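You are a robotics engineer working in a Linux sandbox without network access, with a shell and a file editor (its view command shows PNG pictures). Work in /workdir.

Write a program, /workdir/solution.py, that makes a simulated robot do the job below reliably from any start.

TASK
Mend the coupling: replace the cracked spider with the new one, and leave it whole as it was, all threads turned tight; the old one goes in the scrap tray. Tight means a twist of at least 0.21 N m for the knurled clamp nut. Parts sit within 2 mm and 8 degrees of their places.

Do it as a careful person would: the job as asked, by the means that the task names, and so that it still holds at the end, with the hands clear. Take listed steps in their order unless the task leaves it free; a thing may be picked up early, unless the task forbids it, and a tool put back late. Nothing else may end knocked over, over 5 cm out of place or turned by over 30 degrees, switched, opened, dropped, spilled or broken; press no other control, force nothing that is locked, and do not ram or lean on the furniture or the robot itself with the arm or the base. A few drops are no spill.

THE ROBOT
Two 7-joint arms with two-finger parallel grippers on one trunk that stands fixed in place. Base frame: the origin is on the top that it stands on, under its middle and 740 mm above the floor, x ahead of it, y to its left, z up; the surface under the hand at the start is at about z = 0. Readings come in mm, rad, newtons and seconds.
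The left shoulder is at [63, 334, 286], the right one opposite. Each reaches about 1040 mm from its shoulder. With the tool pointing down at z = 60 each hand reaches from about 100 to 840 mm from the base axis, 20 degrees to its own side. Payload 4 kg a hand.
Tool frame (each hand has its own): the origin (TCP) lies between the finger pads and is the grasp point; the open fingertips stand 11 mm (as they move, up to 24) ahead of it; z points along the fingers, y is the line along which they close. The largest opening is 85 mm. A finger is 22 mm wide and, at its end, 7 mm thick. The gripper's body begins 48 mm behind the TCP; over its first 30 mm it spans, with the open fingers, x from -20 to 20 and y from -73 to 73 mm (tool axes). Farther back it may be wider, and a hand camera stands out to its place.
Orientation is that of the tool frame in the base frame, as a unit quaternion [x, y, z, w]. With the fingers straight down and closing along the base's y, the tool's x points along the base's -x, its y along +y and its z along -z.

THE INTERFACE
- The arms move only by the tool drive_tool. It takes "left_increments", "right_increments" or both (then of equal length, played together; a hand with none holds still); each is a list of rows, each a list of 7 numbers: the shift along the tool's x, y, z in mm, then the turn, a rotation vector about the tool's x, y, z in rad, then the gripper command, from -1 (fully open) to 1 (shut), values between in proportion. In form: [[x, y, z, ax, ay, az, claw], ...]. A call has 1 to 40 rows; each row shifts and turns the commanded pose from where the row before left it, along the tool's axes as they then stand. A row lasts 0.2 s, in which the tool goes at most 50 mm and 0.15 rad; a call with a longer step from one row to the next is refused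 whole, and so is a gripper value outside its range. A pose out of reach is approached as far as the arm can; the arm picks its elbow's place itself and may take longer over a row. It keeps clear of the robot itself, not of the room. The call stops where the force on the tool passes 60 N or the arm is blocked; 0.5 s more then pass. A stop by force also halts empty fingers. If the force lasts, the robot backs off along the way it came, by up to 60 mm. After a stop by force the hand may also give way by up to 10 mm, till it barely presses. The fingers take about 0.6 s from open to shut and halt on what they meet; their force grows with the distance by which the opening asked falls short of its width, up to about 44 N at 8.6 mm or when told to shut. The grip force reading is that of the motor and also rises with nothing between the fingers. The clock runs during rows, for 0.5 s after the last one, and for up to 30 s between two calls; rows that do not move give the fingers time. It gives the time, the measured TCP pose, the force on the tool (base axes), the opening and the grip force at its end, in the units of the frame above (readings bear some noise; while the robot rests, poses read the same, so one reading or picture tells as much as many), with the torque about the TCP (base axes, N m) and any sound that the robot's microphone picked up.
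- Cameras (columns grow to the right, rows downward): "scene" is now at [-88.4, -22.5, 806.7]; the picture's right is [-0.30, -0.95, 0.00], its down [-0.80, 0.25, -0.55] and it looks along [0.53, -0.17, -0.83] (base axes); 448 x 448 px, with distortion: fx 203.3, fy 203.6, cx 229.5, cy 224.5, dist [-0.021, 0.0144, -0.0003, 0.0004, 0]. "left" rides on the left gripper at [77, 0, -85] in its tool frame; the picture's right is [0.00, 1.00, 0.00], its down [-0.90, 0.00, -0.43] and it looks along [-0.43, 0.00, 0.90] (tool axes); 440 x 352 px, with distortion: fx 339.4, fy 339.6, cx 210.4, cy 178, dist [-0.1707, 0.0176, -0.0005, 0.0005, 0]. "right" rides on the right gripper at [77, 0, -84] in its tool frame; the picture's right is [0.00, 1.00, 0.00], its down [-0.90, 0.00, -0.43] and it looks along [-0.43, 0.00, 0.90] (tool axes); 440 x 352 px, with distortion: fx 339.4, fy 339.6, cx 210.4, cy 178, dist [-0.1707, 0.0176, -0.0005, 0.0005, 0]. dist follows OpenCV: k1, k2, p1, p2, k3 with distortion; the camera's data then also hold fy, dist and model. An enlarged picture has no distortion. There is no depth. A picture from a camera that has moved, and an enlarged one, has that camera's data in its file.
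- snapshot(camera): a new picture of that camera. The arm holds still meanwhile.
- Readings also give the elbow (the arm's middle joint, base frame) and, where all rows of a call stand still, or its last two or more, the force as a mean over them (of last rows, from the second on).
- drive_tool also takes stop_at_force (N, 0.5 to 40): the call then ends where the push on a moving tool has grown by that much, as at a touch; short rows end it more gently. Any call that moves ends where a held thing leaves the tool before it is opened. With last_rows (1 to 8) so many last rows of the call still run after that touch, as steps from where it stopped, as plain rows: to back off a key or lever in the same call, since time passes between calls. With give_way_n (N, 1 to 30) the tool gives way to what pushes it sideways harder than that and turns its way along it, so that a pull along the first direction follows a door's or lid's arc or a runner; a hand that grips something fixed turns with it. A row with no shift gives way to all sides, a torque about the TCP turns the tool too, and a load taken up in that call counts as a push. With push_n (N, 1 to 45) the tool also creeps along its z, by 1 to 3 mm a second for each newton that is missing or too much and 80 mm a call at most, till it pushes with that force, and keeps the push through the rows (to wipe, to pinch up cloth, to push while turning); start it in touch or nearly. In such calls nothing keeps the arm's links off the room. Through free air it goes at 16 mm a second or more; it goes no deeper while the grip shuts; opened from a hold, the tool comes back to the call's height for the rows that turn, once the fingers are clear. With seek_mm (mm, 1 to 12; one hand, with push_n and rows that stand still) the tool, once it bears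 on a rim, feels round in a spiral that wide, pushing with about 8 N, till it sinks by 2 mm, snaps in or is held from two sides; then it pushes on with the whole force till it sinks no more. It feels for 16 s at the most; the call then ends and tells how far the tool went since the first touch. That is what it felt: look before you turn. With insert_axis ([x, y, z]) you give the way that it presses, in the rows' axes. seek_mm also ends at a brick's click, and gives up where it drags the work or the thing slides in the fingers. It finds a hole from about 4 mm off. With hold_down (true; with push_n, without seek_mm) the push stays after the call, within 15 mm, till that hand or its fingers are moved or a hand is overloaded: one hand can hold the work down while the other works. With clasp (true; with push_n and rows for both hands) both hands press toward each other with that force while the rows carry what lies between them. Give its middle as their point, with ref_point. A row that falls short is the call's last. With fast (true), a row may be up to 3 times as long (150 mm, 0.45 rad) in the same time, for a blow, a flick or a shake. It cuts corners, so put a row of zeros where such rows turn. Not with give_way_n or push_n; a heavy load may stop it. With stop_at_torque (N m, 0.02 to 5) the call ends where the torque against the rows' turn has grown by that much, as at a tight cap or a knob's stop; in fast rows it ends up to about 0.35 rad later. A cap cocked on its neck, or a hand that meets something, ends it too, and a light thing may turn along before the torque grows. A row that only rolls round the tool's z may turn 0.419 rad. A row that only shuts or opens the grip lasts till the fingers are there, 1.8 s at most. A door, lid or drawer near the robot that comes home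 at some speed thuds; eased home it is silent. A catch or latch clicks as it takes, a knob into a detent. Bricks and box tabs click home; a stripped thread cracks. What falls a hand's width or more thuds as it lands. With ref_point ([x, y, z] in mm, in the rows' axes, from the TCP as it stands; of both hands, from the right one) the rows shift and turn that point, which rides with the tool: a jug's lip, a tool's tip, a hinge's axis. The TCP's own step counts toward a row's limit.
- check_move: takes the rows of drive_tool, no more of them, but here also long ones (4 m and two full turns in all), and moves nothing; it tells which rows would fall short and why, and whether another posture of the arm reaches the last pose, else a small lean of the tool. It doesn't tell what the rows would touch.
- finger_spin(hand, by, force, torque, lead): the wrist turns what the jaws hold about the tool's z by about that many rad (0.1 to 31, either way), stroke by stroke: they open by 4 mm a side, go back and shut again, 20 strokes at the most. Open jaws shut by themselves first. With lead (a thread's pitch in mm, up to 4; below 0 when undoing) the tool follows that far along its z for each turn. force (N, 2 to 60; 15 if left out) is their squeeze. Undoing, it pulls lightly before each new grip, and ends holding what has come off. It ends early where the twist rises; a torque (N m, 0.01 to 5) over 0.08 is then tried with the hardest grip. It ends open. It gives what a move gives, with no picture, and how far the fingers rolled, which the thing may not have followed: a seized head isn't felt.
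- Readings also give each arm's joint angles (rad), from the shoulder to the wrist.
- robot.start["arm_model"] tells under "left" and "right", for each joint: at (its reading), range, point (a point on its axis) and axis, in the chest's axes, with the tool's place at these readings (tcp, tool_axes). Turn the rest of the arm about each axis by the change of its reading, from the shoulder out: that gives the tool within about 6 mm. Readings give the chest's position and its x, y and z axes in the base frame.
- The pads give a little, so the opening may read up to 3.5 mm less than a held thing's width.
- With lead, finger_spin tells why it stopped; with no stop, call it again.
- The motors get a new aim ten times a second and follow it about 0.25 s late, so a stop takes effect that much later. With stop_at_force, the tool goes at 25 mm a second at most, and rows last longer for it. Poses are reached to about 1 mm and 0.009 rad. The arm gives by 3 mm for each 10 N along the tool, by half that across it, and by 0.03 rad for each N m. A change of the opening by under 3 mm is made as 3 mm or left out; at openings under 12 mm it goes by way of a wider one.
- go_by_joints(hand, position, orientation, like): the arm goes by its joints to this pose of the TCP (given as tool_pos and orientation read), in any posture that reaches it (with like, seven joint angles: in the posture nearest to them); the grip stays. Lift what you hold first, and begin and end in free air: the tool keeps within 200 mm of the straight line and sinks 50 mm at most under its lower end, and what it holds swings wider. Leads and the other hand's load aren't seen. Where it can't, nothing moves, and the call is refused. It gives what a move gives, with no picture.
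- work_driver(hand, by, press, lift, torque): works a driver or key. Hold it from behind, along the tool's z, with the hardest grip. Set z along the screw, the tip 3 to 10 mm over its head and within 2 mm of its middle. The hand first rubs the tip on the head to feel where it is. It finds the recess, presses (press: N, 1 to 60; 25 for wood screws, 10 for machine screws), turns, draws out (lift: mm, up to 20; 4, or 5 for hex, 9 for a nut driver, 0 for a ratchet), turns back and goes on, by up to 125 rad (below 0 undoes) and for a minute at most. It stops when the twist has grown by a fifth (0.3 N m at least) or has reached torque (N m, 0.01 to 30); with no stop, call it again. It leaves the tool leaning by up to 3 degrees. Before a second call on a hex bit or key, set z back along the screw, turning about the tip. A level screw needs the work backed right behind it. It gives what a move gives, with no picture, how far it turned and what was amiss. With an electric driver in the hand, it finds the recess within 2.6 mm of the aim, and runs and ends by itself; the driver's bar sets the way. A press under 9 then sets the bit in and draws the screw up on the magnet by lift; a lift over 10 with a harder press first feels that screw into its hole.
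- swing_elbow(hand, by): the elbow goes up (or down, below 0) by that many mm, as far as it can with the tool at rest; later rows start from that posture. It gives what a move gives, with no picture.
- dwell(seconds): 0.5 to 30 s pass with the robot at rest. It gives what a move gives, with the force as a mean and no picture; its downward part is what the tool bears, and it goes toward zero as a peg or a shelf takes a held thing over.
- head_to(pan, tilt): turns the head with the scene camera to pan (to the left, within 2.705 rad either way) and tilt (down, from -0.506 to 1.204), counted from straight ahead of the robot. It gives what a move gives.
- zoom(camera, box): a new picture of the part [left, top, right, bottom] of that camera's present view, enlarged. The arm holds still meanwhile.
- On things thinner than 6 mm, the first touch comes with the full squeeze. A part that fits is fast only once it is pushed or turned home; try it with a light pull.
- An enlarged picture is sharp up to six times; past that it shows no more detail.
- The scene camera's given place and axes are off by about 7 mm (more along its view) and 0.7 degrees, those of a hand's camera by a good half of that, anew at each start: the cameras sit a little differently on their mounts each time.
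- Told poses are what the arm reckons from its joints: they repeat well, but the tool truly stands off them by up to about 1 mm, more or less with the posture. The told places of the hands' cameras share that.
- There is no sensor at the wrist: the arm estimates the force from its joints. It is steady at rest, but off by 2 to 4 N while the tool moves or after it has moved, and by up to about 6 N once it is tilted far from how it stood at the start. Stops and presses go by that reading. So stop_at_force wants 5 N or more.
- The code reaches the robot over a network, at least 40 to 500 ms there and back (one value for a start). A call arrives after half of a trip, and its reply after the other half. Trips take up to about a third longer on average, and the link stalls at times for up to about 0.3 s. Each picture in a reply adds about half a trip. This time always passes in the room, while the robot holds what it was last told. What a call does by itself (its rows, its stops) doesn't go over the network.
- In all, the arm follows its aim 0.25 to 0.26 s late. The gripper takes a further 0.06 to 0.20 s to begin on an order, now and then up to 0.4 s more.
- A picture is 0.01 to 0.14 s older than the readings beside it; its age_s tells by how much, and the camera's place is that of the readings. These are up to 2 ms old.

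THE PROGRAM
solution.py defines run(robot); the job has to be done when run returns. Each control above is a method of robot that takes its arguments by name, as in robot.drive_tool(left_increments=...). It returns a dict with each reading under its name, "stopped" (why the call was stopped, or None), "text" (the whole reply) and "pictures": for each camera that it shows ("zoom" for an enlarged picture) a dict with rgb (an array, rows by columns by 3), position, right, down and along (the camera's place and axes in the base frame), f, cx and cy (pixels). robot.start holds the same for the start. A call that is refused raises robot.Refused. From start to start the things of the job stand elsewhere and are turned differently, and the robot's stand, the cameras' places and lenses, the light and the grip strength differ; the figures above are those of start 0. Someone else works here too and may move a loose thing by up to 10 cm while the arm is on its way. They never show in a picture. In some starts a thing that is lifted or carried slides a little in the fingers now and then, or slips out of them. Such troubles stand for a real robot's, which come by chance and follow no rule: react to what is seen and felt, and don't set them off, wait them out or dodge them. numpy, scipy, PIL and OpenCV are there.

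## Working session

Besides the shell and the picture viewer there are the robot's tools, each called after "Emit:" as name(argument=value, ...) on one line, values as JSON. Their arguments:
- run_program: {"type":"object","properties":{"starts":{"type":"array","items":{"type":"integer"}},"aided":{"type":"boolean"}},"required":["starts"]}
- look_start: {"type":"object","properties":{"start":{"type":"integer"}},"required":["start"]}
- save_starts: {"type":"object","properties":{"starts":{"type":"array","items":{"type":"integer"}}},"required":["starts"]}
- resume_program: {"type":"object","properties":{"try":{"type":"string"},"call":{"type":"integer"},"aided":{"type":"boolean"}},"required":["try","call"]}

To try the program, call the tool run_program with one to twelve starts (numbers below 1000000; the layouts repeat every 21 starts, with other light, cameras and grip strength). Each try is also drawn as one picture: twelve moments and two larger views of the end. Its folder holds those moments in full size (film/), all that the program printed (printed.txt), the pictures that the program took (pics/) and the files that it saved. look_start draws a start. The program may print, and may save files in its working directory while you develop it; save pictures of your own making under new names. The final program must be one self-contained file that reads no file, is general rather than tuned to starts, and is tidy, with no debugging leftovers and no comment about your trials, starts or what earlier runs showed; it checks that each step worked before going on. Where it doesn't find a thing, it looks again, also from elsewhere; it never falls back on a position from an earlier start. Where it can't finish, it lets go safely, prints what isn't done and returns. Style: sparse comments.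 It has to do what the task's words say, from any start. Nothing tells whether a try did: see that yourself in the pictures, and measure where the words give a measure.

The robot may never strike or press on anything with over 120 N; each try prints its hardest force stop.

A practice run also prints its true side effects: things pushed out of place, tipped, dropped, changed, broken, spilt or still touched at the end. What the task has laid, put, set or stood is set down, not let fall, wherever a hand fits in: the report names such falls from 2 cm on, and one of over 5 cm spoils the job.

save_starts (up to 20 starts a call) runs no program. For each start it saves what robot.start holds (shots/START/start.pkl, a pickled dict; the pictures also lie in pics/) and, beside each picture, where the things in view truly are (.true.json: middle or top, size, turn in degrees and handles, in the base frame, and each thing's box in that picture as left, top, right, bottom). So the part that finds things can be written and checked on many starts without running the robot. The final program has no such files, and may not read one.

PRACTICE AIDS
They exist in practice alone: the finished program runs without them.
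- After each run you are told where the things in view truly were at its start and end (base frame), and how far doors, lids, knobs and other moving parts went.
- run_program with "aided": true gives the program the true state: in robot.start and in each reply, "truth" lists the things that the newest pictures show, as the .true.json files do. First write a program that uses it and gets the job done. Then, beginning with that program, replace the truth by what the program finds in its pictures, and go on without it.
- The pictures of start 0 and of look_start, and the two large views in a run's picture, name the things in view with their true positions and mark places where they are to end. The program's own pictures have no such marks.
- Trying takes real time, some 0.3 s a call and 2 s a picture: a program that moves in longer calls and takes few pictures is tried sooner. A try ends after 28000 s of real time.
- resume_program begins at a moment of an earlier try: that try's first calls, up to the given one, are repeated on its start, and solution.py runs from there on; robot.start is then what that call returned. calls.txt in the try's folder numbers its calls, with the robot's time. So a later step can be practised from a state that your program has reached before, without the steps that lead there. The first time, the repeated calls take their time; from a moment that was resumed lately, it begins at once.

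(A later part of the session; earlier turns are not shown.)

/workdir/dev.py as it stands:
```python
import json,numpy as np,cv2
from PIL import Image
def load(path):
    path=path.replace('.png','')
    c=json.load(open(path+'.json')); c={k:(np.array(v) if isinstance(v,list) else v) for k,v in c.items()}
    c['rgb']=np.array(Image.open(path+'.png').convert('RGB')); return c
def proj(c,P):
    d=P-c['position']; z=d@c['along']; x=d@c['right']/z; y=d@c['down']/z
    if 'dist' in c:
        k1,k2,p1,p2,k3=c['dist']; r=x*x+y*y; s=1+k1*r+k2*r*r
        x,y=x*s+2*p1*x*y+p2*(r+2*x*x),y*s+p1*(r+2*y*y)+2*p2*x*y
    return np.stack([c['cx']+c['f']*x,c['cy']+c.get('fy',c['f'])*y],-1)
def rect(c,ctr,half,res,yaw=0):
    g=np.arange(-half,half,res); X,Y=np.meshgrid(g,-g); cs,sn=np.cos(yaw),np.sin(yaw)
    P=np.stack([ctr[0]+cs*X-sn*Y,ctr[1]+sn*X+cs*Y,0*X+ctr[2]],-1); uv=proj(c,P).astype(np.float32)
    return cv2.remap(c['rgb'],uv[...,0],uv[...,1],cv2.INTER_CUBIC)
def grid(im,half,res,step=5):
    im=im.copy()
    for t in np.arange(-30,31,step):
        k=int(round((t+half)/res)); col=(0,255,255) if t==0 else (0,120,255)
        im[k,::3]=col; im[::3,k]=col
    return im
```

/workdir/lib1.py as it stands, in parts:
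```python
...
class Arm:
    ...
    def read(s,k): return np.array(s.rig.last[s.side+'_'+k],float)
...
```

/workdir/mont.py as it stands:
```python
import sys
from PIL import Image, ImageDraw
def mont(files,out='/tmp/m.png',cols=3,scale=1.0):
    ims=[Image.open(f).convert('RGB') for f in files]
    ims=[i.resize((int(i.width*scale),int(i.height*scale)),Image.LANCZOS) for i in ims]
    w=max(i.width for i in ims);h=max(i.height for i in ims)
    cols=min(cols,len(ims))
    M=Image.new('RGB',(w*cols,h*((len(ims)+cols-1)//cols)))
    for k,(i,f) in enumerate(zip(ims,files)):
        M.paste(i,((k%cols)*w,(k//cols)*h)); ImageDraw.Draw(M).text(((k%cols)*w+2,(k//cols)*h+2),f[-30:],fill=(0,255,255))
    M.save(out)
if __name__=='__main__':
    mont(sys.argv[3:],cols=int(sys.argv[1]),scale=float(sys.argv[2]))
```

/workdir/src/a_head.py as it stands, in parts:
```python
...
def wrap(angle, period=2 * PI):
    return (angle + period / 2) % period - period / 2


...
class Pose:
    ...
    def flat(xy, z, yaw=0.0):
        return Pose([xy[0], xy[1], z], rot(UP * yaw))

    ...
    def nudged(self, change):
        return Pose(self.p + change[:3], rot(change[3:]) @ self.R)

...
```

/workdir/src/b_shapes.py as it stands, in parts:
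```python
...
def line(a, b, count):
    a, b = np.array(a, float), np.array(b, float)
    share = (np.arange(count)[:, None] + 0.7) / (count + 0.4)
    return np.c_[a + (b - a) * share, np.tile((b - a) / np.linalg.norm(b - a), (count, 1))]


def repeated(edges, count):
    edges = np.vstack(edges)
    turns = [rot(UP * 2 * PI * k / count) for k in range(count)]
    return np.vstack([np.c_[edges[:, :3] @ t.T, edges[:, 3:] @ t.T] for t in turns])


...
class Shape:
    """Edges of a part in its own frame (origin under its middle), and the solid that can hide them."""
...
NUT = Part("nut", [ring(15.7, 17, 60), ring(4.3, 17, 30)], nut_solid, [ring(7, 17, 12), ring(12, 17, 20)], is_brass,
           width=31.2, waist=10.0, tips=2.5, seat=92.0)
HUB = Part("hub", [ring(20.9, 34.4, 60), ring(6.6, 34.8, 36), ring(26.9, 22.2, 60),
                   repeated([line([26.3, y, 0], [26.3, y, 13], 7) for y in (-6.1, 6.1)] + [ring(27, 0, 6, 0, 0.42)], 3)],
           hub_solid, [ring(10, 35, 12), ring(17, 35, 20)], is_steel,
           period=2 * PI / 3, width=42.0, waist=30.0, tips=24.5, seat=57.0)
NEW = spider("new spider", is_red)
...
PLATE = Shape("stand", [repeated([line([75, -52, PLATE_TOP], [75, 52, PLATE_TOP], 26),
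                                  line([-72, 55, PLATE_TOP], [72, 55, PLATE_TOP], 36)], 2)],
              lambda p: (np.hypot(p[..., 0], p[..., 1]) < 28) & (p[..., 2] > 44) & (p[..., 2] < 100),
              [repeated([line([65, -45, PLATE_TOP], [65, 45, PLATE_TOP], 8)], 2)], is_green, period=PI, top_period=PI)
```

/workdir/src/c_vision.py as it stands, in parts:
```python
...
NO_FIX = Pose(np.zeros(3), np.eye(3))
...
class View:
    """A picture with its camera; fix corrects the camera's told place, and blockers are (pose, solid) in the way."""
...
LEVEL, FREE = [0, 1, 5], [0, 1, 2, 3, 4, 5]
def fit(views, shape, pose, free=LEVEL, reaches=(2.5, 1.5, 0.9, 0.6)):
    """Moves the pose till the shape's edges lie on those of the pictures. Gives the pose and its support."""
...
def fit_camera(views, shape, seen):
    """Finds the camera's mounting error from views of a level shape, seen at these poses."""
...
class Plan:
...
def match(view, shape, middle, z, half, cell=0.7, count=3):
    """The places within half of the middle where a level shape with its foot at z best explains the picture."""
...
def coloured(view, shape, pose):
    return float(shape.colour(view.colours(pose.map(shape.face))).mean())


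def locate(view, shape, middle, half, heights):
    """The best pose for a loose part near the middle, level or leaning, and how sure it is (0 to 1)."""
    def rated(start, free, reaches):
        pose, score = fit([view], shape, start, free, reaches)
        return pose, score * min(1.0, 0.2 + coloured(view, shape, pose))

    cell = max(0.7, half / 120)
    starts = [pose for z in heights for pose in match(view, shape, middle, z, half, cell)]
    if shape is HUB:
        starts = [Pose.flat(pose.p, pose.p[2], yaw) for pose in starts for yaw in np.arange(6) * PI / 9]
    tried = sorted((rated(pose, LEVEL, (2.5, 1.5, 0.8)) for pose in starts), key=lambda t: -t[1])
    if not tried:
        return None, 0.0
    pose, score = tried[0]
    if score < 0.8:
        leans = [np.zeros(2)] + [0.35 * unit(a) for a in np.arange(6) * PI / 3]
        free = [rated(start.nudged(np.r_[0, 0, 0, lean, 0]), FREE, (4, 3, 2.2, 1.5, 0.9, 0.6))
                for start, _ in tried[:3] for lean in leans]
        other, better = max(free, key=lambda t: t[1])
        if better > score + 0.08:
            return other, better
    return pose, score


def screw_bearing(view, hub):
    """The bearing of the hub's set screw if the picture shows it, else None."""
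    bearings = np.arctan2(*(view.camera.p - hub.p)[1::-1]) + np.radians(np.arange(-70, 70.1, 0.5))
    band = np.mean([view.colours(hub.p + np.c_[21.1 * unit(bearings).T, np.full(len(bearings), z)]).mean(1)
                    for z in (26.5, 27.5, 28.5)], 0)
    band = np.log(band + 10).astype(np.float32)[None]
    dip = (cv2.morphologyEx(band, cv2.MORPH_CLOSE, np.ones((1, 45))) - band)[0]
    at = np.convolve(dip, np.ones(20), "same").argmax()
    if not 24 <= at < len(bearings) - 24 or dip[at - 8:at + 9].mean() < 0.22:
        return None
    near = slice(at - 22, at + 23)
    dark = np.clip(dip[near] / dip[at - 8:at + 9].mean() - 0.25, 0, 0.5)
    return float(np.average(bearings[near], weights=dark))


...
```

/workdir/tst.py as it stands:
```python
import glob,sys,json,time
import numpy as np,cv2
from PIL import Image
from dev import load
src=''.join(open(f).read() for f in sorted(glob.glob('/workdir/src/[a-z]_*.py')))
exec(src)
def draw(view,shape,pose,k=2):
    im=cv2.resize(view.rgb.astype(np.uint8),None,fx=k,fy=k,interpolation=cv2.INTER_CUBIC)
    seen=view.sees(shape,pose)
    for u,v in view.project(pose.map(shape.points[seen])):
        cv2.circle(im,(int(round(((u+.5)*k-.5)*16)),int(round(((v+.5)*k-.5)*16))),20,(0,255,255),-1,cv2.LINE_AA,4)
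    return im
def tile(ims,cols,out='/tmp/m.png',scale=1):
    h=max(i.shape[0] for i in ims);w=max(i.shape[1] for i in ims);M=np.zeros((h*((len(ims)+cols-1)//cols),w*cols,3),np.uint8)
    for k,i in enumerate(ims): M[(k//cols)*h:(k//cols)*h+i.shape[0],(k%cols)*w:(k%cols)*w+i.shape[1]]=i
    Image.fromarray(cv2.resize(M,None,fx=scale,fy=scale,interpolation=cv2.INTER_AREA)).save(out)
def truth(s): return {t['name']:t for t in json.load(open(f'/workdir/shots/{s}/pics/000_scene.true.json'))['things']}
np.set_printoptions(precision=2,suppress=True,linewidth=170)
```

View /tmp/m.png

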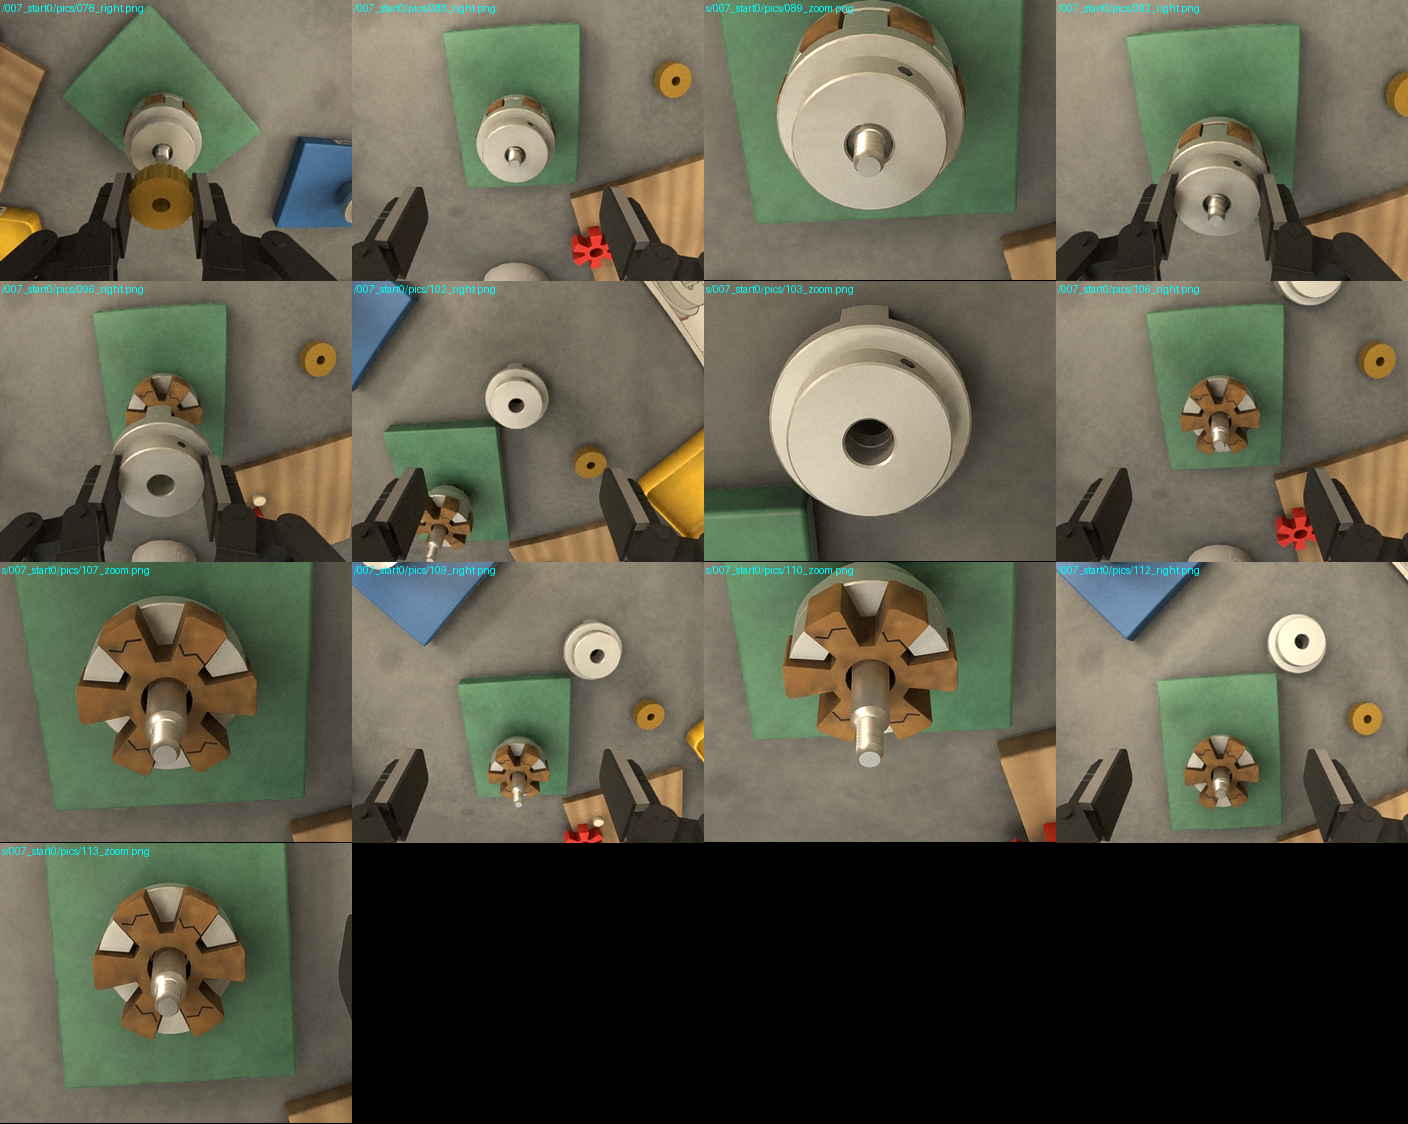

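```bash
cd /workdir && for r in 005_start0 006_start0; do echo == $r; sed -n '/^def run/,$p' runs/$r/solution.py; cut -c1-215 runs/$r/printed.txt | sed 's/the commanded pose now.*//' | head -60; done
```

```text
== 005_start0
def run(robot):
    h=H(robot)
    h.move('left',[400,300,380])
    h.move('right',[330,-250,300])
    A='right'
    h.move(A,[248,-153,170],Rdown(0))
    def rel(x=0,y=0,z=0,az=0,n=1,still=0,**k):
        h.call('drive_tool',right_increments=[[x,y,z,0,0,az,h.grip[A]]]*n+[[0,0,0,0,0,0,h.grip[A]]]*still,**k)
    def sh(tag):
        r=h.last; T={t['name']:t for t in r['truth']}
        extra=[l for l in r['text'].split('\n') if not l.startswith(('clock','left','right','chest','head'))]
        print(tag,r['clock'],round(Rot.from_matrix(h.pose(A)[1]@np.diag([-1,1,-1])).as_euler('xyz',degrees=True)[2],1),'T',r['right_ft_torque'][2],'w',r['right_width'],'st',T['coupling stand']['yaw'],'nut',T['knurled clamp nut']['yaw'],r['right_joint angles'][::3],r['stopped'] or '',extra or '')
    h.jaw(A,50)
    h.move(A,[248,-153,118],Rdown(0))
    rel(az=-0.4,n=6)
    h.call('snapshot',camera='right')
    for k in range(8):
        rel(az=0.06,n=1,still=0); sh('free')
    h.jaw(A,0); sh('shut')
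    for k in range(26):
        rel(az=0.06,n=1,still=0); sh('tight')
    for k in range(3):
        h.call('dwell',seconds=2); sh('dwell')
    h.jaw(A,50); sh('open')
    h.call('snapshot',camera='right')
free 14.8 134.4 T 0.0 w 50.4 st -133.0 nut -133.0 [0.995, 2.37, -1.396]  
free 15.6 130.7 T -0.14 w 50.4 st -133.0 nut -133.0 [1.007, 2.372, -1.452]  
free 16.5 127.2 T -0.1 w 50.4 st -133.0 nut -133.0 [1.018, 2.372, -1.506]  
free 17.3 123.9 T -0.08 w 50.4 st -133.0 nut -133.0 [1.028, 2.372, -1.555]  
free 18.1 120.3 T -0.04 w 50.4 st -133.0 nut -133.0 [1.042, 2.374, -1.614]  
free 19.0 116.8 T 0.0 w 50.4 st -133.0 nut -133.0 [1.051, 2.374, -1.667]  
free 19.8 113.5 T -0.05 w 50.4 st -133.0 nut -133.0 [1.061, 2.375, -1.716]  
free 20.6 110.0 T -0.02 w 50.4 st -133.0 nut -133.0 [1.073, 2.375, -1.772]  
shut 21.9 110.0 T 0.03 w 31.2 st -133.0 nut -133.0 [1.073, 2.375, -1.772]  
tight 22.7 106.8 T 0.11 w 31.2 st -133.0 nut -134.0 [1.086, 2.377, -1.824]  
tight 23.5 103.9 T 0.13 w 31.2 st -133.0 nut -135.0 [1.096, 2.375, -1.869]  
tight 24.4 100.6 T 0.3 w 31.2 st -133.0 nut -138.0 [1.11, 2.375, -1.925]  
tight 25.2 97.1 T 0.4 w 30.8 st -133.0 nut -140.0 [1.114, 2.379, -1.967]  
tight 26.8 93.4 T 0.28 w 30.8 st -133.0 nut -142.0 [1.129, 2.379, -2.028]  
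tight 27.6 90.5 T 0.44 w 31.2 st -133.0 nut -144.0 [1.138, 2.379, -2.072]  
tight 28.5 86.9 T 0.48 w 31.2 st -133.0 nut -146.0 [1.15, 2.381, -2.129]  
tight 29.3 83.2 T 0.35 w 31.2 st -133.0 nut -146.0 [1.164, 2.382, -2.187]  
tight 30.1 79.6 T 0.33 w 31.5 st -133.0 nut -146.0 [1.178, 2.382, -2.244]  
tight 31.0 76.4 T 0.24 w 31.5 st -133.0 nut -146.0 [1.19, 2.384, -2.297]  
tight 31.8 72.6 T 0.09 w 31.2 st -133.0 nut -146.0 [1.203, 2.384, -2.353]  
tight 32.6 69.3 T 0.12 w 31.2 st -133.0 nut -146.0 [1.211, 2.386, -2.4]  
tight 33.5 66.2 T 0.21 w 30.8 st -133.0 nut -146.0 [1.225, 2.382, -2.454]  
tight 34.3 63.0 T 0.61 w 31.2 st -133.0 nut -146.0 [1.232, 2.382, -2.496]  
tight 35.1 59.0 T 0.33 w 31.5 st -133.0 nut -147.0 [1.244, 2.388, -2.552]  
tight 36.0 55.9 T 0.18 w 31.5 st -133.0 nut -147.0 [1.258, 2.384, -2.608]  
tight 36.8 52.3 T 0.28 w 31.2 st -133.0 nut -147.0 [1.272, 2.384, -2.663]  
tight 37.6 48.7 T 0.2 w 31.2 st -133.0 nut -147.0 [1.286, 2.382, -2.719]  
tight 38.5 45.5 T 0.3 w 30.8 st -133.0 nut -147.0 [1.299, 2.384, -2.77]  
tight 39.3 42.3 T 0.52 w 31.2 st -133.0 nut -147.0 [1.309, 2.384, -2.817]  
tight 40.1 38.9 T 0.49 w 31.2 st -133.0 nut -147.0 [1.323, 2.384, -2.868]  
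tight 40.9 35.4 T 0.43 w 31.5 st -133.0 nut -147.0 [1.333, 2.386, -2.918]  
tight 41.8 31.7 T 0.31 w 31.5 st -133.0 nut -147.0 [1.377, 2.388, -2.948]  
tight 42.8 28.0 T 0.05 w 31.2 st -133.0 nut -147.0 [1.419, 2.388, -2.976]  
tight 43.6 24.5 T -0.02 w 31.2 st -133.0 nut -147.0 [1.45, 2.386, -3.009]  
tight 44.4 21.2 T 0.23 w 30.8 st -133.0 nut -147.0 [1.489, 2.388, -3.032]  
dwell 47.0 20.7 T 0.13 w 30.8 st -133.0 nut -147.0 [1.491, 2.388, -3.04]  
dwell 49.7 20.6 T -0.32 w 30.8 st -133.0 nut -147.0 [1.491, 2.388, -3.042]  
dwell 52.3 20.6 T -0.27 w 30.8 st -133.0 nut -147.0 [1.492, 2.388, -3.042]  
open 54.3 20.6 T 0.04 w 50.0 st -133.0 nut -147.0 [1.491, 2.386, -3.04]  
== 006_start0
def run(robot):
    g=Rig(robot);A=g.right
    g.left.go([400,300,380],0)
    c=np.array([248,-153.])
    az=A.azim(c)
    A.go([*c,260],az+0.6);A.show('above'); print(g.last['right_joint angles'],g.last['right_elbow'])
    A.jaw(48)
    A.go([*c,118],az+0.6);A.show('down'); g.call('snapshot',camera='right')
    z=118
    for k in range(14):
        A.jaw(0)
        A.shift([0,0,1.0])
        A.spin(-5.0,0.3);A.show('undo',('clamp nut','coupling stand'))
        A.shift([0,0,2.0]);A.show('  pull',('clamp nut','coupling stand'))
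        if g.truth('clamp nut')['foot_top_z'][0]>103.5: break
        A.shift([0,0,-2.0])
        A.jaw(44)
        A.spin(5.0); 
    print(g.last['right_joint angles'],g.last['right_elbow'])
    A.shift([0,0,25]);A.show('lift',('clamp nut','coupling stand'))
    g.call('snapshot',camera='right')
above t6.7 [248.1, -153.4, 259.9] [-0.1  0.2 78.5] F[0, -0.5, 1] Tz-0.02 w85.1 q7 -2.512  
[0.576, -0.056, -0.168, 2.073, -0.005, 1.124, -2.512] [42.9, -348.0, 706.1]
down t10.6 [248.3, -152.7, 117.8] [ 0.2  0.  78.6] F[-0.5, -0.2, 1.3] Tz-0.14 w48.5 q7 -2.601  
undo t18.3 [247.5, -153.2, 119.3] [ 0.3 -0.2  5. ] F[-1.9, 0.2, -1] Tz-0.08 w31.2 q7 1.29   | g stand [248, -153, 52] -133.0 0 | amp nut [248, -153, 101] 154.0 0
  pull t19.1 [247.5, -153.2, 119.3] [ 0.2 -0.2  4.9] F[-0.5, 0, -7.4] Tz-0.12 w31.2 q7 1.288   | g stand [248, -153, 52] -133.0 0 | amp nut [248, -153, 101] 154.0 0
undo t34.0 [247.6, -153.2, 119.8] [ 0.2 -0.1  5. ] F[-2.6, -0.2, -0.1] Tz-0.01 w31.2 q7 1.422   | g stand [248, -153, 52] -133.0 0 | amp nut [248, -153, 102] 80.0 0
  pull t34.9 [247.6, -153.2, 119.8] [ 0.2 -0.2  4.8] F[-0.9, 1.5, -7.7] Tz-0.02 w31.2 q7 1.421   | g stand [248, -153, 52] -133.0 0 | amp nut [248, -153, 102] 80.0 0
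undo t49.8 [248.2, -153.4, 121.2] [ 0.1 -0.1  5. ] F[-3.2, -0.1, -0.7] Tz-0.09 w31.5 q7 1.391   | g stand [248, -153, 52] -133.0 0 | amp nut [248, -153, 103] 7.0 0
  pull t50.7 [248.2, -153.3, 121.2] [ 0.1 -0.1  4.8] F[-1.4, 0.9, -7.2] Tz-0.08 w31.5 q7 1.389   | g stand [248, -153, 52] -133.0 0 | amp nut [248, -153, 103] 7.0 0
undo t65.5 [247.8, -153.4, 122.3] [-0.  -0.1  4.9] F[-3, -0.4, -0.8] Tz-0.09 w31.2 q7 1.419   | g stand [248, -153, 52] -133.0 0 | amp nut [248, -153, 104] -67.0 0
  pull t66.4 [247.8, -153.4, 122.3] [-0.  -0.1  4.8] F[-2, 0.8, -7.3] Tz-0.09 w31.2 q7 1.417   | g stand [248, -153, 52] -133.0 0 | amp nut [248, -153, 104] -67.0 0
undo t80.8 [247.7, -153.3, 123.1] [ 0.1 -0.2  4.8] F[-1.4, 0.6, -1.3] Tz-0.06 w30.8 q7 1.396   | g stand [248, -153, 52] -133.0 0 | amp nut [248, -153, 105] -140.0 0
  pull t81.7 [247.7, -153.3, 123.1] [ 0.1 -0.2  4.6] F[-0.4, 2.2, -10.3] Tz-0.08 w30.8 q7 1.396   | g stand [248, -153, 52] -133.0 0 | amp nut [248, -153, 105] -141.0 0
undo t96.1 [248, -153.3, 124.3] [ 0.2 -0.1  4.5] F[-2.7, -0.3, 0.5] Tz-0.08 w31.2 q7 1.382   | g stand [248, -153, 52] -133.0 0 | amp nut [248, -153, 106] 146.0 0
  pull t97.0 [248, -153.3, 124.3] [ 0.2 -0.1  4.4] F[-1.8, 1, -6.3] Tz-0.04 w31.2 q7 1.381   | g stand [248, -153, 52] -133.0 0 | amp nut [248, -153, 106] 146.0 0
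undo t110.5 [247.4, -153.2, 125.3] [ 0.1 -0.1  4.5] F[-2, 0.4, -0.4] Tz-0.1 w31.5 q7 1.407   | g stand [248, -153, 52] -133.0 0 | amp nut [248, -153, 107] 73.0 0
  pull t111.4 [247.4, -153.2, 125.3] [ 0.1 -0.1  4.4] F[-1.3, 1.1, -3.7] Tz-0.1 w31.5 q7 1.405   | g stand [248, -153, 52] -133.0 0 | amp nut [248, -153, 107] 73.0 0
undo t124.7 [248.5, -153, 126.9] [0.1 0.1 4.4] F[-2.4, 0.1, -0.2] Tz0.02 w31.2 q7 1.395   | g stand [248, -153, 52] -133.0 0 | amp nut [248, -153, 109] -1.0 1
  pull t126.3 [248.2, -153.1, 128.5] [0.2 0.1 4.5] F[-1.7, 0.3, -2.6] Tz-0.04 w31.2 q7 1.4   | g stand [248, -153, 52] -133.0 0 | amp nut [248, -153, 111] 0.0 1
undo t139.5 [247.8, -153.1, 126.7] [0.1 0.1 4.5] F[-2.5, 0.5, 0.8] Tz0.0 w30.8 q7 1.389   | g stand [248, -153, 52] -133.0 0 | amp nut [248, -153, 108] -74.0 0
  pull t140.3 [248.2, -153.6, 128.9] [0.  0.  4.4] F[-0.6, 0.4, -2.5] Tz-0.07 w30.8 q7 1.393   | g stand [248, -153, 52] -133.0 0 | amp nut [248, -154, 110] -75.0 0
undo t153.1 [248, -153, 128] [ 0.1 -0.2  4.4] F[-1.7, -0.1, -2.1] Tz-0.12 w31.2 q7 1.351   | g stand [248, -153, 52] -133.0 0 | amp nut [248, -153, 109] -148.0 0
  pull t153.9 [248.1, -153.2, 129.8] [-0.  -0.3  4.2] F[-1.8, 1, -2.5] Tz0.07 w31.2 q7 1.353   | g stand [248, -153, 52] -133.0 0 | amp nut [248, -153, 111] -148.0 0
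undo t167.2 [248, -153.3, 129] [ 0.1 -0.   4.2] F[-2, -0.2, -0.4] Tz-0.12 w31.5 q7 1.4   | g stand [248, -153, 52] -133.0 0 | amp nut [248, -153, 109] 140.0 0
  pull t168.1 [248.1, -153.3, 130.6] [ 0.1 -0.   4.2] F[-1.1, 1.2, -1.4] Tz-0.09 w31.5 q7 1.403   | g stand [248, -153, 52] -133.0 0 | amp nut [248, -153, 111] 140.0 0
undo t181.6 [248.1, -153.1, 130.2] [ 0.1 -0.3  4.2] F[-1.2, -0.2, -0.8] Tz-0.12 w31.2 q7 1.361   | g stand [248, -153, 52] -133.0 0 | amp nut [248, -153, 109] 66.0 0
  pull t182.4 [248, -153.2, 132] [ 0.1 -0.3  3.9] F[-1.7, 1, -0.4] Tz-0.1 w31.2 q7 1.365   | g stand [248, -153, 52] -133.0 0 | amp nut [248, -153, 111] 66.0 0
undo t195.9 [247.9, -153.9, 130.7] [0.1 0.1 4.1] F[-0.8, 0.8, -1.8] Tz-0.03 w31.2 q7 1.407   | g stand [248, -153, 52] -133.0 0 | amp nut [248, -154, 109] -8.0 0
  pull t196.8 [248, -153.7, 132.7] [0.  0.1 3.9] F[-1.3, 1.1, -1.6] Tz-0.14 w31.2 q7 1.408   | g stand [248, -153, 52] -133.0 0 | amp nut [248, -154, 111] -8.0 0
undo t209.9 [248.4, -153.5, 132.1] [-0.  -0.1  4. ] F[-0.8, 0.4, -1.4] Tz-0.06 w31.5 q7 1.37   | g stand [248, -153, 52] -133.0 0 | amp nut [248, -154, 109] -82.0 0
  pull t210.7 [248.3, -153.4, 134.2] [-0.  -0.1  3.9] F[-0.2, 0.7, -1] Tz-0.08 w31.5 q7 1.374   | g stand [248, -153, 52] -133.0 0 | amp nut [248, -154, 111] -82.0 0
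[1.532, 0.244, 0.942, 2.368, -0.332, 0.653, -2.131] [72.0, -223.1, 693.0]
lift t217.9 [247.9, -153.3, 157.4] [ 0.1 -0.1 77.5] F[-0.4, 0, -0.5] Tz-0.06 w44.5 q7 -2.265   | g stand [248, -153, 52] -133.0 0 | amp nut [247, -153, 108] -82.0 0
```

```bash
cd /workdir && python3 mont.py 4 0.8 runs/008_start15/pics/021_right.png runs/008_start15/pics/025_zoom.png runs/008_start15/pics/026_right.png runs/008_start15/pics/029_right.png runs/008_start11/pics/02[1-9]*.png runs/008_start5/pics/02[1-9]*.png; ls runs/008_start*/pics/ | tr '\n' ' ' | sed 's/[0-9a-z_]*.json//g'; cat runs/008_start15/pics/025_zoom.json; cat runs/008_start15/printed.txt | cut -c1-200
```

```text
runs/008_start11/pics/:  000_left.png  000_right.png  000_scene.png  006_scene.png  007_zoom.png  011_zoom.png  013_zoom.png  016_zoom.png  018_zoom.png  022_zoom.png  023_right.png  026_zoom.png  027_right.png  030_right.png  runs/008_start14/pics/:  000_left.png  000_right.png  000_scene.png  005_scene.png  006_zoom.png  010_zoom.png  012_zoom.png  015_zoom.png  017_zoom.png  021_zoom.png  022_left.png  028_zoom.png  029_right.png  032_right.png  runs/008_start15/pics/:  000_left.png  000_right.png  000_scene.png  005_scene.png  006_zoom.png  010_zoom.png  012_zoom.png  014_zoom.png  017_zoom.png  020_zoom.png  021_right.png  025_zoom.png  026_right.png  029_right.png  runs/008_start18/pics/:  000_left.png  000_right.png  000_scene.png  006_scene.png  007_zoom.png  011_zoom.png  013_zoom.png  016_zoom.png  018_zoom.png  022_zoom.png  023_right.png  027_zoom.png  028_right.png  030_right.png  runs/008_start5/pics/:  000_left.png  000_right.png  000_scene.png  005_scene.png  006_zoom.png  009_zoom.png  012_zoom.png  014_zoom.png  017_zoom.png  020_zoom.png  021_right.png  025_zoom.png  026_right.png  028_right.png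  runs/008_start9/pics/:  000_left.png  000_right.png  000_scene.png  005_scene.png  006_zoom.png  010_zoom.png  012_zoom.png  014_zoom.png  017_zoom.png  020_zoom.png  021_right.png  025_zoom.png  026_right.png  029_right.png {"position": [265.3, -282.4, 131.8], "right": [0.2522, -0.9676, -0.001], "down": [-0.5161, -0.1355, 0.8458], "along": [-0.8186, -0.2128, -0.5335], "f": 499.5, "cx": 210.5, "cy": 300.2, "age_s": 0.047}{'name': 'new spider', 'centre': [158.0, -310.0, 16.0], 'size': [54.0, 56.0, 16.0], 'yaw': -167.0, 'tilt': 18, 'foot_top_z': [-1.0, 34.0]}
{'stopped': None, 'text': 'every row is in reach', 'every row is in reach': '', 'truth': [{'name': 'coupling stand', 'centre': [300.0, -156.0, 52.0], 'size': [150.0, 110.0, 103.0], 'yaw': -98.0, 'tilt
v t13.8 [300, -155.8, 150.4] [-0.   0.2 85.1] F[0.1, -2.8, -0.4] Tz0.16 w85.2 q7 -2.229  ['2.00 times; it has an f, cx and cy of its own']
v t15.9 [301, -155.8, 150] [1.000e-01 0.000e+00 1.731e+02] F[-1.1, -0.8, 0.6] Tz0.12 w85.2 q7 -1.276  ['2.00 times; it has an f, cx and cy of its own']
v t18.0 [300.6, -155.1, 149.8] [ -0.1   0.4 -99.4] F[0.2, -1.4, 0.2] Tz0.03 w85.2 q7 -0.307  ['2.00 times; it has an f, cx and cy of its own']
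v t20.4 [300.1, -156.2, 150.3] [ -0.1   0.2 -11.7] F[0.5, -0.8, -0.8] Tz0.17 w85.2 q7 0.958  ['2.00 times; it has an f, cx and cy of its own']
[-0.351, 0.188, -1.105, 2.037, 0.197, 1.025, 0.553] [126.1, -363.0, 700.2]
spider t28.6 [158.3, -309.5, 100.1] [-1.000e-01 -3.250e+01 -1.652e+02] F[0, -1.5, -0.1] Tz0.14 w85.2 q7 -0.421  
tray t32.9 [440.9, -364.7, 170.3] [-0.1  0.1 89.4] F[-0.1, -2, 1.4] Tz0.0 w85.2 q7 -1.583  ['taken']
```

View /tmp/m.png

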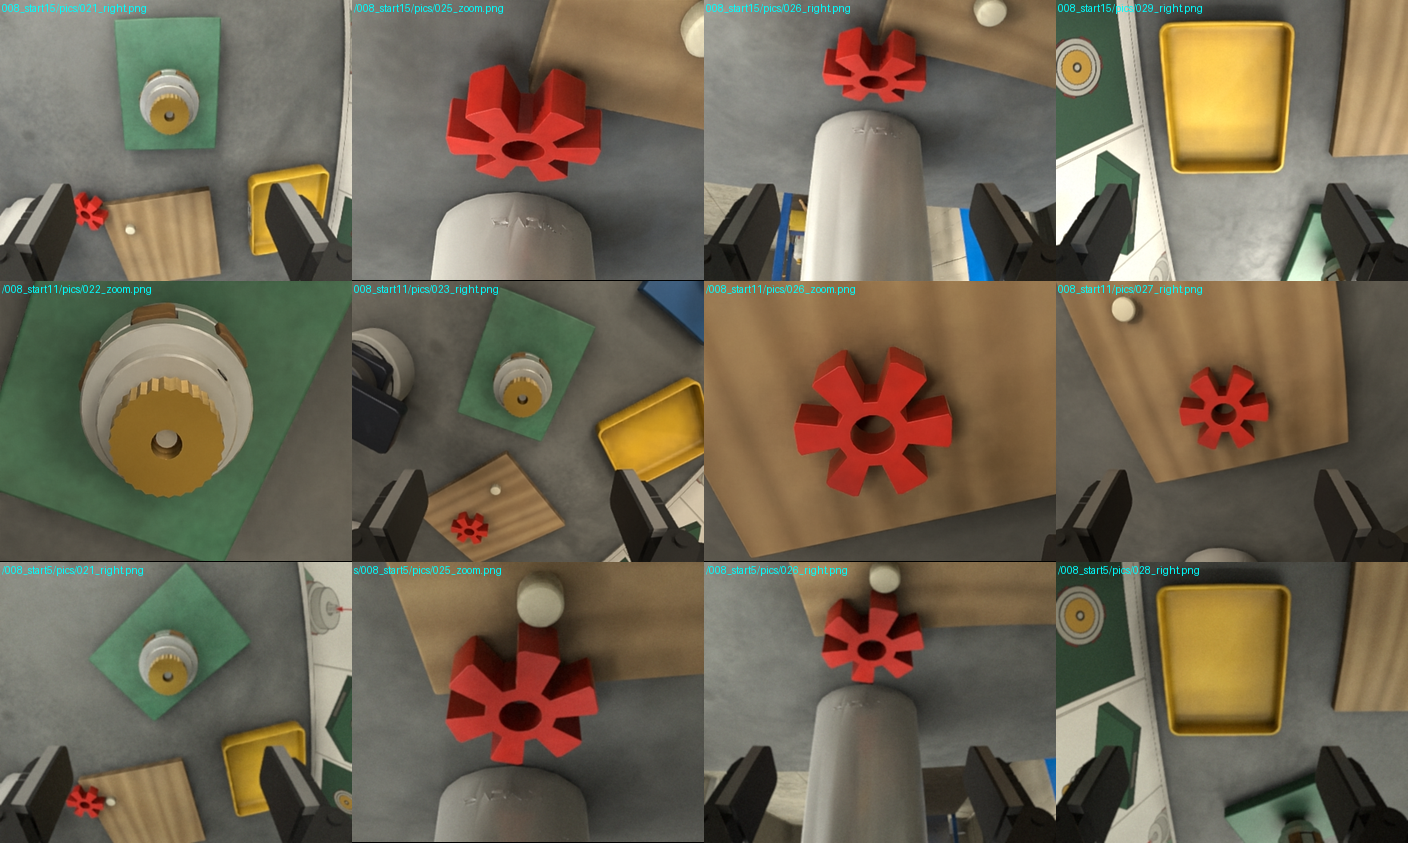

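```bash
cd /workdir && cat >> src/b_shapes.py <<'E'
TRAY = Shape("scrap tray", [repeated([line([69, -46, 25], [69, 46, 25], 24), line([-61, 54, 25], [61, 54, 25], 32)], 2)],
             lambda p: p[..., 2] < 0, [repeated([line([40, -25, 25], [40, 25, 25], 8)], 2)], is_yellow,
             period=PI, top_period=PI)
E
cat > /tmp/t1.py <<'E'
import sys; sys.path.insert(0,'/workdir')
from tst import *
import pickle
cal=pickle.load(open('/tmp/cal.pkl','rb'))
print({k:type(v) for k,v in cal.items()}, list(cal.values())[0])
E
python3 /tmp/t1.py
```

```text
{15: <class 'tuple'>, 18: <class 'tuple'>, 5: <class 'tuple'>, 14: <class 'tuple'>, 11: <class 'tuple'>, 9: <class 'tuple'>} (array([-1.77,  1.13,  5.12]), array([[ 1., -0.,  0.],
       [ 0.,  1.,  0.],
       [-0., -0.,  1.]]), array([ 299.97, -156.83,   92.  ]))
```

```bash
cd /workdir && cat > /tmp/t1.py <<'E'
import sys; sys.path.insert(0,'/workdir')
from tst import *
import pickle
cal=pickle.load(open('/tmp/cal.pkl','rb'))
ims=[]
rng=np.random.default_rng(0)
for s in (15,18,5,14,11,9):
    T=truth(s); P=sorted(glob.glob(f'/workdir/runs/008_start{s}/pics/*.png'))[5:]
    c=np.array(T['coupling stand']['centre'],float)
    fix=Pose(cal[s][0],cal[s][1])
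    o=[];views=[];seen=[]
    t=time.time()
    for p in P[:5]:
        v=View(load(p)); pose,sc=locate(v,NUT,c+[10,-8,0],22,[92]); o.append((np.round(pose.p-[*c[:2],92],1).tolist(),round(sc,2))); views.append(v); seen.append(pose)
    print(s,'nut',o,round(time.time()-t,2))
    fix,pose,sup=fit_camera(views,NUT,seen); print('   cal',fix.p,pose.p-[*c[:2],92],sup)
    v=View(load(P[5]),fix); t=time.time()
    pose,sc=locate(v,PLATE,c+[60,-70,0],140,[0]); print('   plate',pose.p-[*c[:2],0],np.degrees(wrap(pose.yaw-np.radians(T['coupling stand']['yaw']),PI)).round(1),round(sc,2),round(time.time()-t,2))
    if s==14: fix=NO_FIX
    sp=np.array(T['new spider']['centre'],float)
    for p,half,off in ((P[6],30,[8,5,0]),(P[7],140,[50,40,0])):
        v=View(load(p),fix); t=time.time()
        pose,sc=locate(v,NEW,sp+off,half,[0,12]); print('   spider',pose.map(np.array([0,0,8.]))-sp,np.degrees(pose.tilt).round(1),round(sc,2),round(time.time()-t,2))
    tr=np.array(T['scrap tray']['centre'],float)
    v=View(load(P[8]),fix); t=time.time()
    pose,sc=locate(v,TRAY,tr+[20,30,0],120,[0]); print('   tray',pose.p-[*tr[:2],0],np.degrees(wrap(pose.yaw-np.radians(T['scrap tray']['yaw']),PI)).round(1),round(sc,2),round(time.time()-t,2))
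    ims.append(draw(v,TRAY,pose,1))
tile(ims,3)
E
python3 /tmp/t1.py
```

```text
15 nut [([-1.9, -4.6, 4.2], 0.93), ([3.8, -2.6, 4.3], 0.95), ([2.3, 2.5, 4.3], 0.94), ([-3.6, 1.5, 4.2], 0.97), ([2.0, 2.6, 4.0], 0.95)] 1.46
   cal [-1.77  2.95  1.31] [-0.02 -0.82  4.22] 0.9245553016662598
   plate [-0.69 -1.59  1.36] -0.4 0.97 1.95
   spider [ 0.6  -0.29  2.  ] 15.9 0.56 1.22
   spider [-5.79 -5.63 -7.39] 6.3 0.41 2.62
   tray [  0.98 -14.1    0.  ] 0.0 0.81 1.66
18 nut [([3.0, 2.7, 0.0], 1.0), ([-2.2, 3.8, 0.0], 0.92), ([-3.0, -1.8, 0.0], 0.94), ([2.1, -2.8, 0.0], 0.96), ([-3.3, -1.5, 0.0], 0.91)] 0.33
   cal [ 3.37 -1.64 -1.33] [0.1  0.36 0.  ] 0.7759873270988464
   plate [0.13 0.44 0.  ] -0.2 0.98 1.6
   spider [-0.05 -0.17 -0.75] 20.3 0.97 1.39
   spider [-0.19 -0.07 -1.13] 20.1 0.95 2.72
   tray [-1.06 -0.65 -1.96] -0.1 1.0 2.32
5 nut [([2.9, 1.0, 7.6], 0.27), ([1.2, 0.3, 0.0], 0.8), ([0.0, 2.5, 2.3], 0.94), ([-1.9, -0.1, 0.0], 0.86), ([-0.4, 1.5, 0.0], 0.93)] 0.82
   cal [ 0.07  5.53 -4.12] [-0.33 -0.01  7.55] 0.9270748496055603
   plate [0.35 0.56 6.42] 0.1 0.96 1.98
   spider [ 3.74 -0.76  7.08] 0.5 0.89 1.35
   spider [ 4.12 -0.77  7.11] 0.2 0.8 2.44
   tray [-0.77 -2.93  0.  ] 0.6 0.8 2.03
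14 nut [([0.2, -6.9, 2.9], 0.93), ([6.4, -1.1, 3.3], 1.0), ([0.9, 5.2, 3.1], 0.99), ([-5.6, -0.0, 3.3], 0.91), ([-0.3, 5.9, 0.0], 0.92)] 1.29
   cal [ 5.14 -3.03 -1.39] [ 0.27 -0.88  2.91] 0.8945549130439758
   plate [-0.45  0.12  0.  ] -0.3 0.98 1.7
   spider [-1.57 -1.94  5.89] 0.6 0.95 1.27
   spider [-1.51 -1.82  5.67] 0.4 0.8 2.68
   tray [0.62 0.86 3.6 ] -0.1 0.89 1.97
11 nut [([-0.8, 1.6, 0.0], 0.98), ([-0.9, -0.3, 0.0], 0.93), ([1.1, -0.5, 0.0], 0.88), ([1.2, 1.1, 0.0], 0.98), ([1.1, -0.3, 0.0], 0.94)] 0.45
   cal [ 0.11 -0.98  0.58] [0.15 0.52 0.  ] 0.8750132918357849
   plate [ 0.46  0.35 -3.32] 0.2 0.96 1.91
   spider [0.36 0.52 0.  ] 0.0 0.99 0.84
   spider [0.25 0.69 0.  ] 0.0 0.98 2.17
   tray [ 0.58 -1.17 -2.57] 0.1 1.0 2.31
9 nut [([-0.4, 1.9, 3.0], 0.98), ([-1.7, -1.0, 2.8], 0.94), ([1.3, -2.4, 3.0], 0.92), ([2.7, 0.7, 3.2], 0.99), ([1.8, -4.0, 0.0], 0.92)] 1.3
   cal [ 0.17 -2.14 -1.75] [ 0.51 -0.21  2.96] 0.8828169703483582
   plate [0.71 0.06 0.  ] -0.2 0.88 1.65
   spider [-1.04 -1.2   0.  ] 0.0 0.83 0.8
   spider [-0.98 -0.96 -0.  ] 0.0 0.85 2.04
   tray [ 0.65 -1.87  1.3 ] -0.0 0.99 2.35
```

```bash
cd /workdir && python3 - <<'E'
import re
s=open('src/c_vision.py').read()
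a=s.index('def locate(');b=s.index('def screw_bearing')
s=s[:a]+'''def rated(view, shape, pose, free=LEVEL, reaches=(2.5, 1.5, 0.9, 0.6)):
    """The fitted pose, and how sure it is by edges and colour (0 to 1)."""
    pose, score = fit([view], shape, pose, free, reaches)
    return pose, score * min(1.0, 0.2 + coloured(view, shape, pose))


def surest(results):
    return max(results, key=lambda result: result[1], default=(None, 0.0))


def locate(view, shape, middle, half, heights):
    """The best level pose near the middle with the foot at one of the heights, and how sure it is."""
    cell = max(0.7, (half + shape.radius) / 140)
    starts = [pose for z in heights for pose in match(view, shape, middle, z, half, cell)]
    if shape is HUB:
        starts = [Pose.flat(pose.p, pose.p[2], yaw) for pose in starts for yaw in np.arange(6) * PI / 9]
    return surest(rated(view, shape, pose) for pose in starts)


def loosen(view, shape, pose, score):
    """Tries whether a leaning pose, or one at another height, explains the picture clearly better."""
    chance = np.random.default_rng(0)
    best = pose, score
    for spread in np.r_[0, np.linspace(1, 0.3, 40)]:
        if best[1] > 0.86:
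            break
        start = best[0].nudged(spread * chance.normal(0, [3, 3, 3, 0.2, 0.2, 0.25]))
        best = surest([best, rated(view, shape, start, FREE, (4, 3, 2.2, 1.5, 0.9, 0.6))])
    return best if best[1] > score + 0.06 else (pose, score)


'''+s[b:]
open('src/c_vision.py','w').write(s)
s=open('src/b_shapes.py').read()
s=s.replace("[repeated([line([40, -25, 25], [40, 25, 25], 8)], 2)], is_yellow,","[repeated([line([63, -44, 25], [63, 44, 25], 8)], 2)], is_yellow,")
open('src/b_shapes.py','w').write(s)
E
cat > /tmp/t1.py <<'E'
import sys; sys.path.insert(0,'/workdir')
from tst import *
ims=[]
for s in (15,18,5,14,11,9):
    T=truth(s); P=sorted(glob.glob(f'/workdir/runs/008_start{s}/pics/*.png'))[5:]
    c=np.array(T['coupling stand']['centre'],float)
    o=[];views=[];seen=[]
    t=time.time()
    for p in P[:5]:
        v=View(load(p)); pose,sc=locate(v,NUT,c+[10,-8,0],22,[92]); o.append((np.round(pose.p-[*c[:2],92],1)[:2].tolist(),round(sc,2))); views.append(v); seen.append(pose)
    print(s,'nut',o,round(time.time()-t,2))
    fix,pose,sup=fit_camera(views,NUT,seen); print('   cal',fix.p,pose.p-[*c[:2],92],sup)
    v=View(load(P[5]),fix); t=time.time()
    pose,sc=locate(v,PLATE,c+[60,-70,0],140,[0]); print('   plate',pose.p-[*c[:2],0],np.degrees(wrap(pose.yaw-np.radians(T['coupling stand']['yaw']),PI)).round(1),round(sc,2),round(time.time()-t,2))
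    if s==14: fix=NO_FIX
    sp=np.array(T['new spider']['centre'],float)
    for p,half,off in ((P[6],30,[8,5,0]),(P[7],140,[50,40,0])):
        v=View(load(p),fix); t=time.time()
        pose,s0=locate(v,NEW,sp+off,half,[0,12]); pose,sc=loosen(v,NEW,pose,s0); print('   spider',pose.map(np.array([0,0,8.]))-sp,np.degrees(pose.tilt).round(1),round(s0,2),round(sc,2),round(time.time()-t,2))
        if half==30: ims.append(draw(v,NEW,pose,1))
    tr=np.array(T['scrap tray']['centre'],float)
    v=View(load(P[8]),fix); t=time.time()
    pose,sc=locate(v,TRAY,tr+[20,30,0],120,[0]); print('   tray',pose.p-[*tr[:2],0],np.degrees(wrap(pose.yaw-np.radians(T['scrap tray']['yaw']),PI)).round(1),round(sc,2),round(time.time()-t,2))
    ims.append(draw(v,TRAY,pose,1))
tile(ims,4,scale=.8)
E
python3 /tmp/t1.py
```

```text
15 nut [([-1.8, -2.0], 0.62), ([0.9, -2.4], 0.65), ([1.6, -0.1], 0.59), ([-0.9, 0.8], 0.68), ([1.7, 1.2], 0.73)] 0.39
   cal [-1.75  1.12  5.1 ] [-0.03 -0.83  0.  ] 0.9251232743263245
   plate [-0.73 -0.93  0.  ] -0.4 0.84 0.99
   spider [-0.74 -0.4  -1.18] 17.7 0.26 0.98 1.19
   spider [-0.69 -0.32 -0.93] 17.6 0.27 0.95 2.16
   tray [-2.4  -1.06  0.  ] 0.0 0.5 0.95
18 nut [([3.0, 2.7], 0.99), ([-2.2, 3.7], 0.92), ([-3.0, -1.8], 0.93), ([2.1, -2.9], 0.96), ([-3.3, -1.5], 0.91)] 0.19
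   cal [ 3.37 -1.64 -1.33] [0.1  0.36 0.  ] 0.7760021686553955
   plate [-0.14  0.49  0.  ] -0.0 0.93 0.92
   spider [-0.06 -0.18 -0.76] 20.3 0.38 0.97 0.99
   spider [-2.73 -2.32 -8.51] 20.1 0.28 0.41 2.92
   tray [ 2.57 -0.53  0.  ] -0.2 0.69 0.85
5 nut [([-0.9, -6.5], 0.2), ([1.2, 0.3], 0.8), ([-0.5, 1.4], 0.72), ([-1.9, -0.1], 0.86), ([-0.4, 1.5], 0.93)] 0.22
   cal [-0.18  2.26  2.79] [-0.33 -0.01  0.  ] 0.9179083704948425
   plate [0.4  0.62 0.  ] 0.5 0.94 1.08
   spider [-0.59 -0.01  0.  ] 0.0 0.86 0.86 0.81
   spider [-0.23 -0.11  0.  ] 0.0 0.8 0.8 2.62
   tray [ 0.96 -3.34  0.  ] 0.0 0.62 0.89
14 nut [([1.7, -8.4], 0.73), ([7.7, 0.3], 0.66), ([-0.5, 6.4], 0.63), ([-7.1, -1.7], 0.75), ([-0.2, 5.8], 0.91)] 0.33
   cal [ 5.14 -4.29  1.25] [ 0.28 -0.88  0.  ] 0.9036255478858948
   plate [0.31 0.28 0.  ] -0.4 0.66 0.83
   spider [-1.57 -1.94  5.89] 0.6 0.71 0.95 0.73
   spider [-1.49 -1.81  5.72] 0.4 0.56 0.8 2.87
   tray [-3.02  3.31  0.  ] -0.1 0.66 0.69
11 nut [([-0.8, 1.6], 0.98), ([-0.9, -0.3], 0.93), ([1.1, -0.5], 0.89), ([1.2, 1.1], 0.97), ([1.1, -0.3], 0.94)] 0.3
   cal [ 0.1  -0.99  0.57] [0.15 0.52 0.  ] 0.8637263774871826
   plate [0.62 0.83 0.  ] 0.3 0.71 0.77
   spider [0.35 0.53 0.  ] 0.0 0.99 0.99 0.95
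   spider [0.25 0.68 0.  ] 0.0 0.98 0.98 2.2
   tray [ 1.9 -0.5  0. ] -1.0 0.49 0.94
9 nut [([-1.4, 3.6], 0.67), ([-3.5, -1.9], 0.64), ([1.9, -4.5], 0.78), ([4.8, 1.4], 0.77), ([1.8, -4.0], 0.92)] 0.24
   cal [ 0.15 -3.36  0.93] [ 0.51 -0.21  0.  ] 0.8824449181556702
   plate [1.16 0.33 0.  ] -0.4 0.76 0.91
   spider [-0.08 -0.3   0.  ] 0.0 0.99 0.99 0.58
   spider [-0.03 -0.09  0.  ] 0.0 0.97 0.97 2.14
   tray [-2.53 -2.33  0.  ] 0.1 0.7 0.93
```

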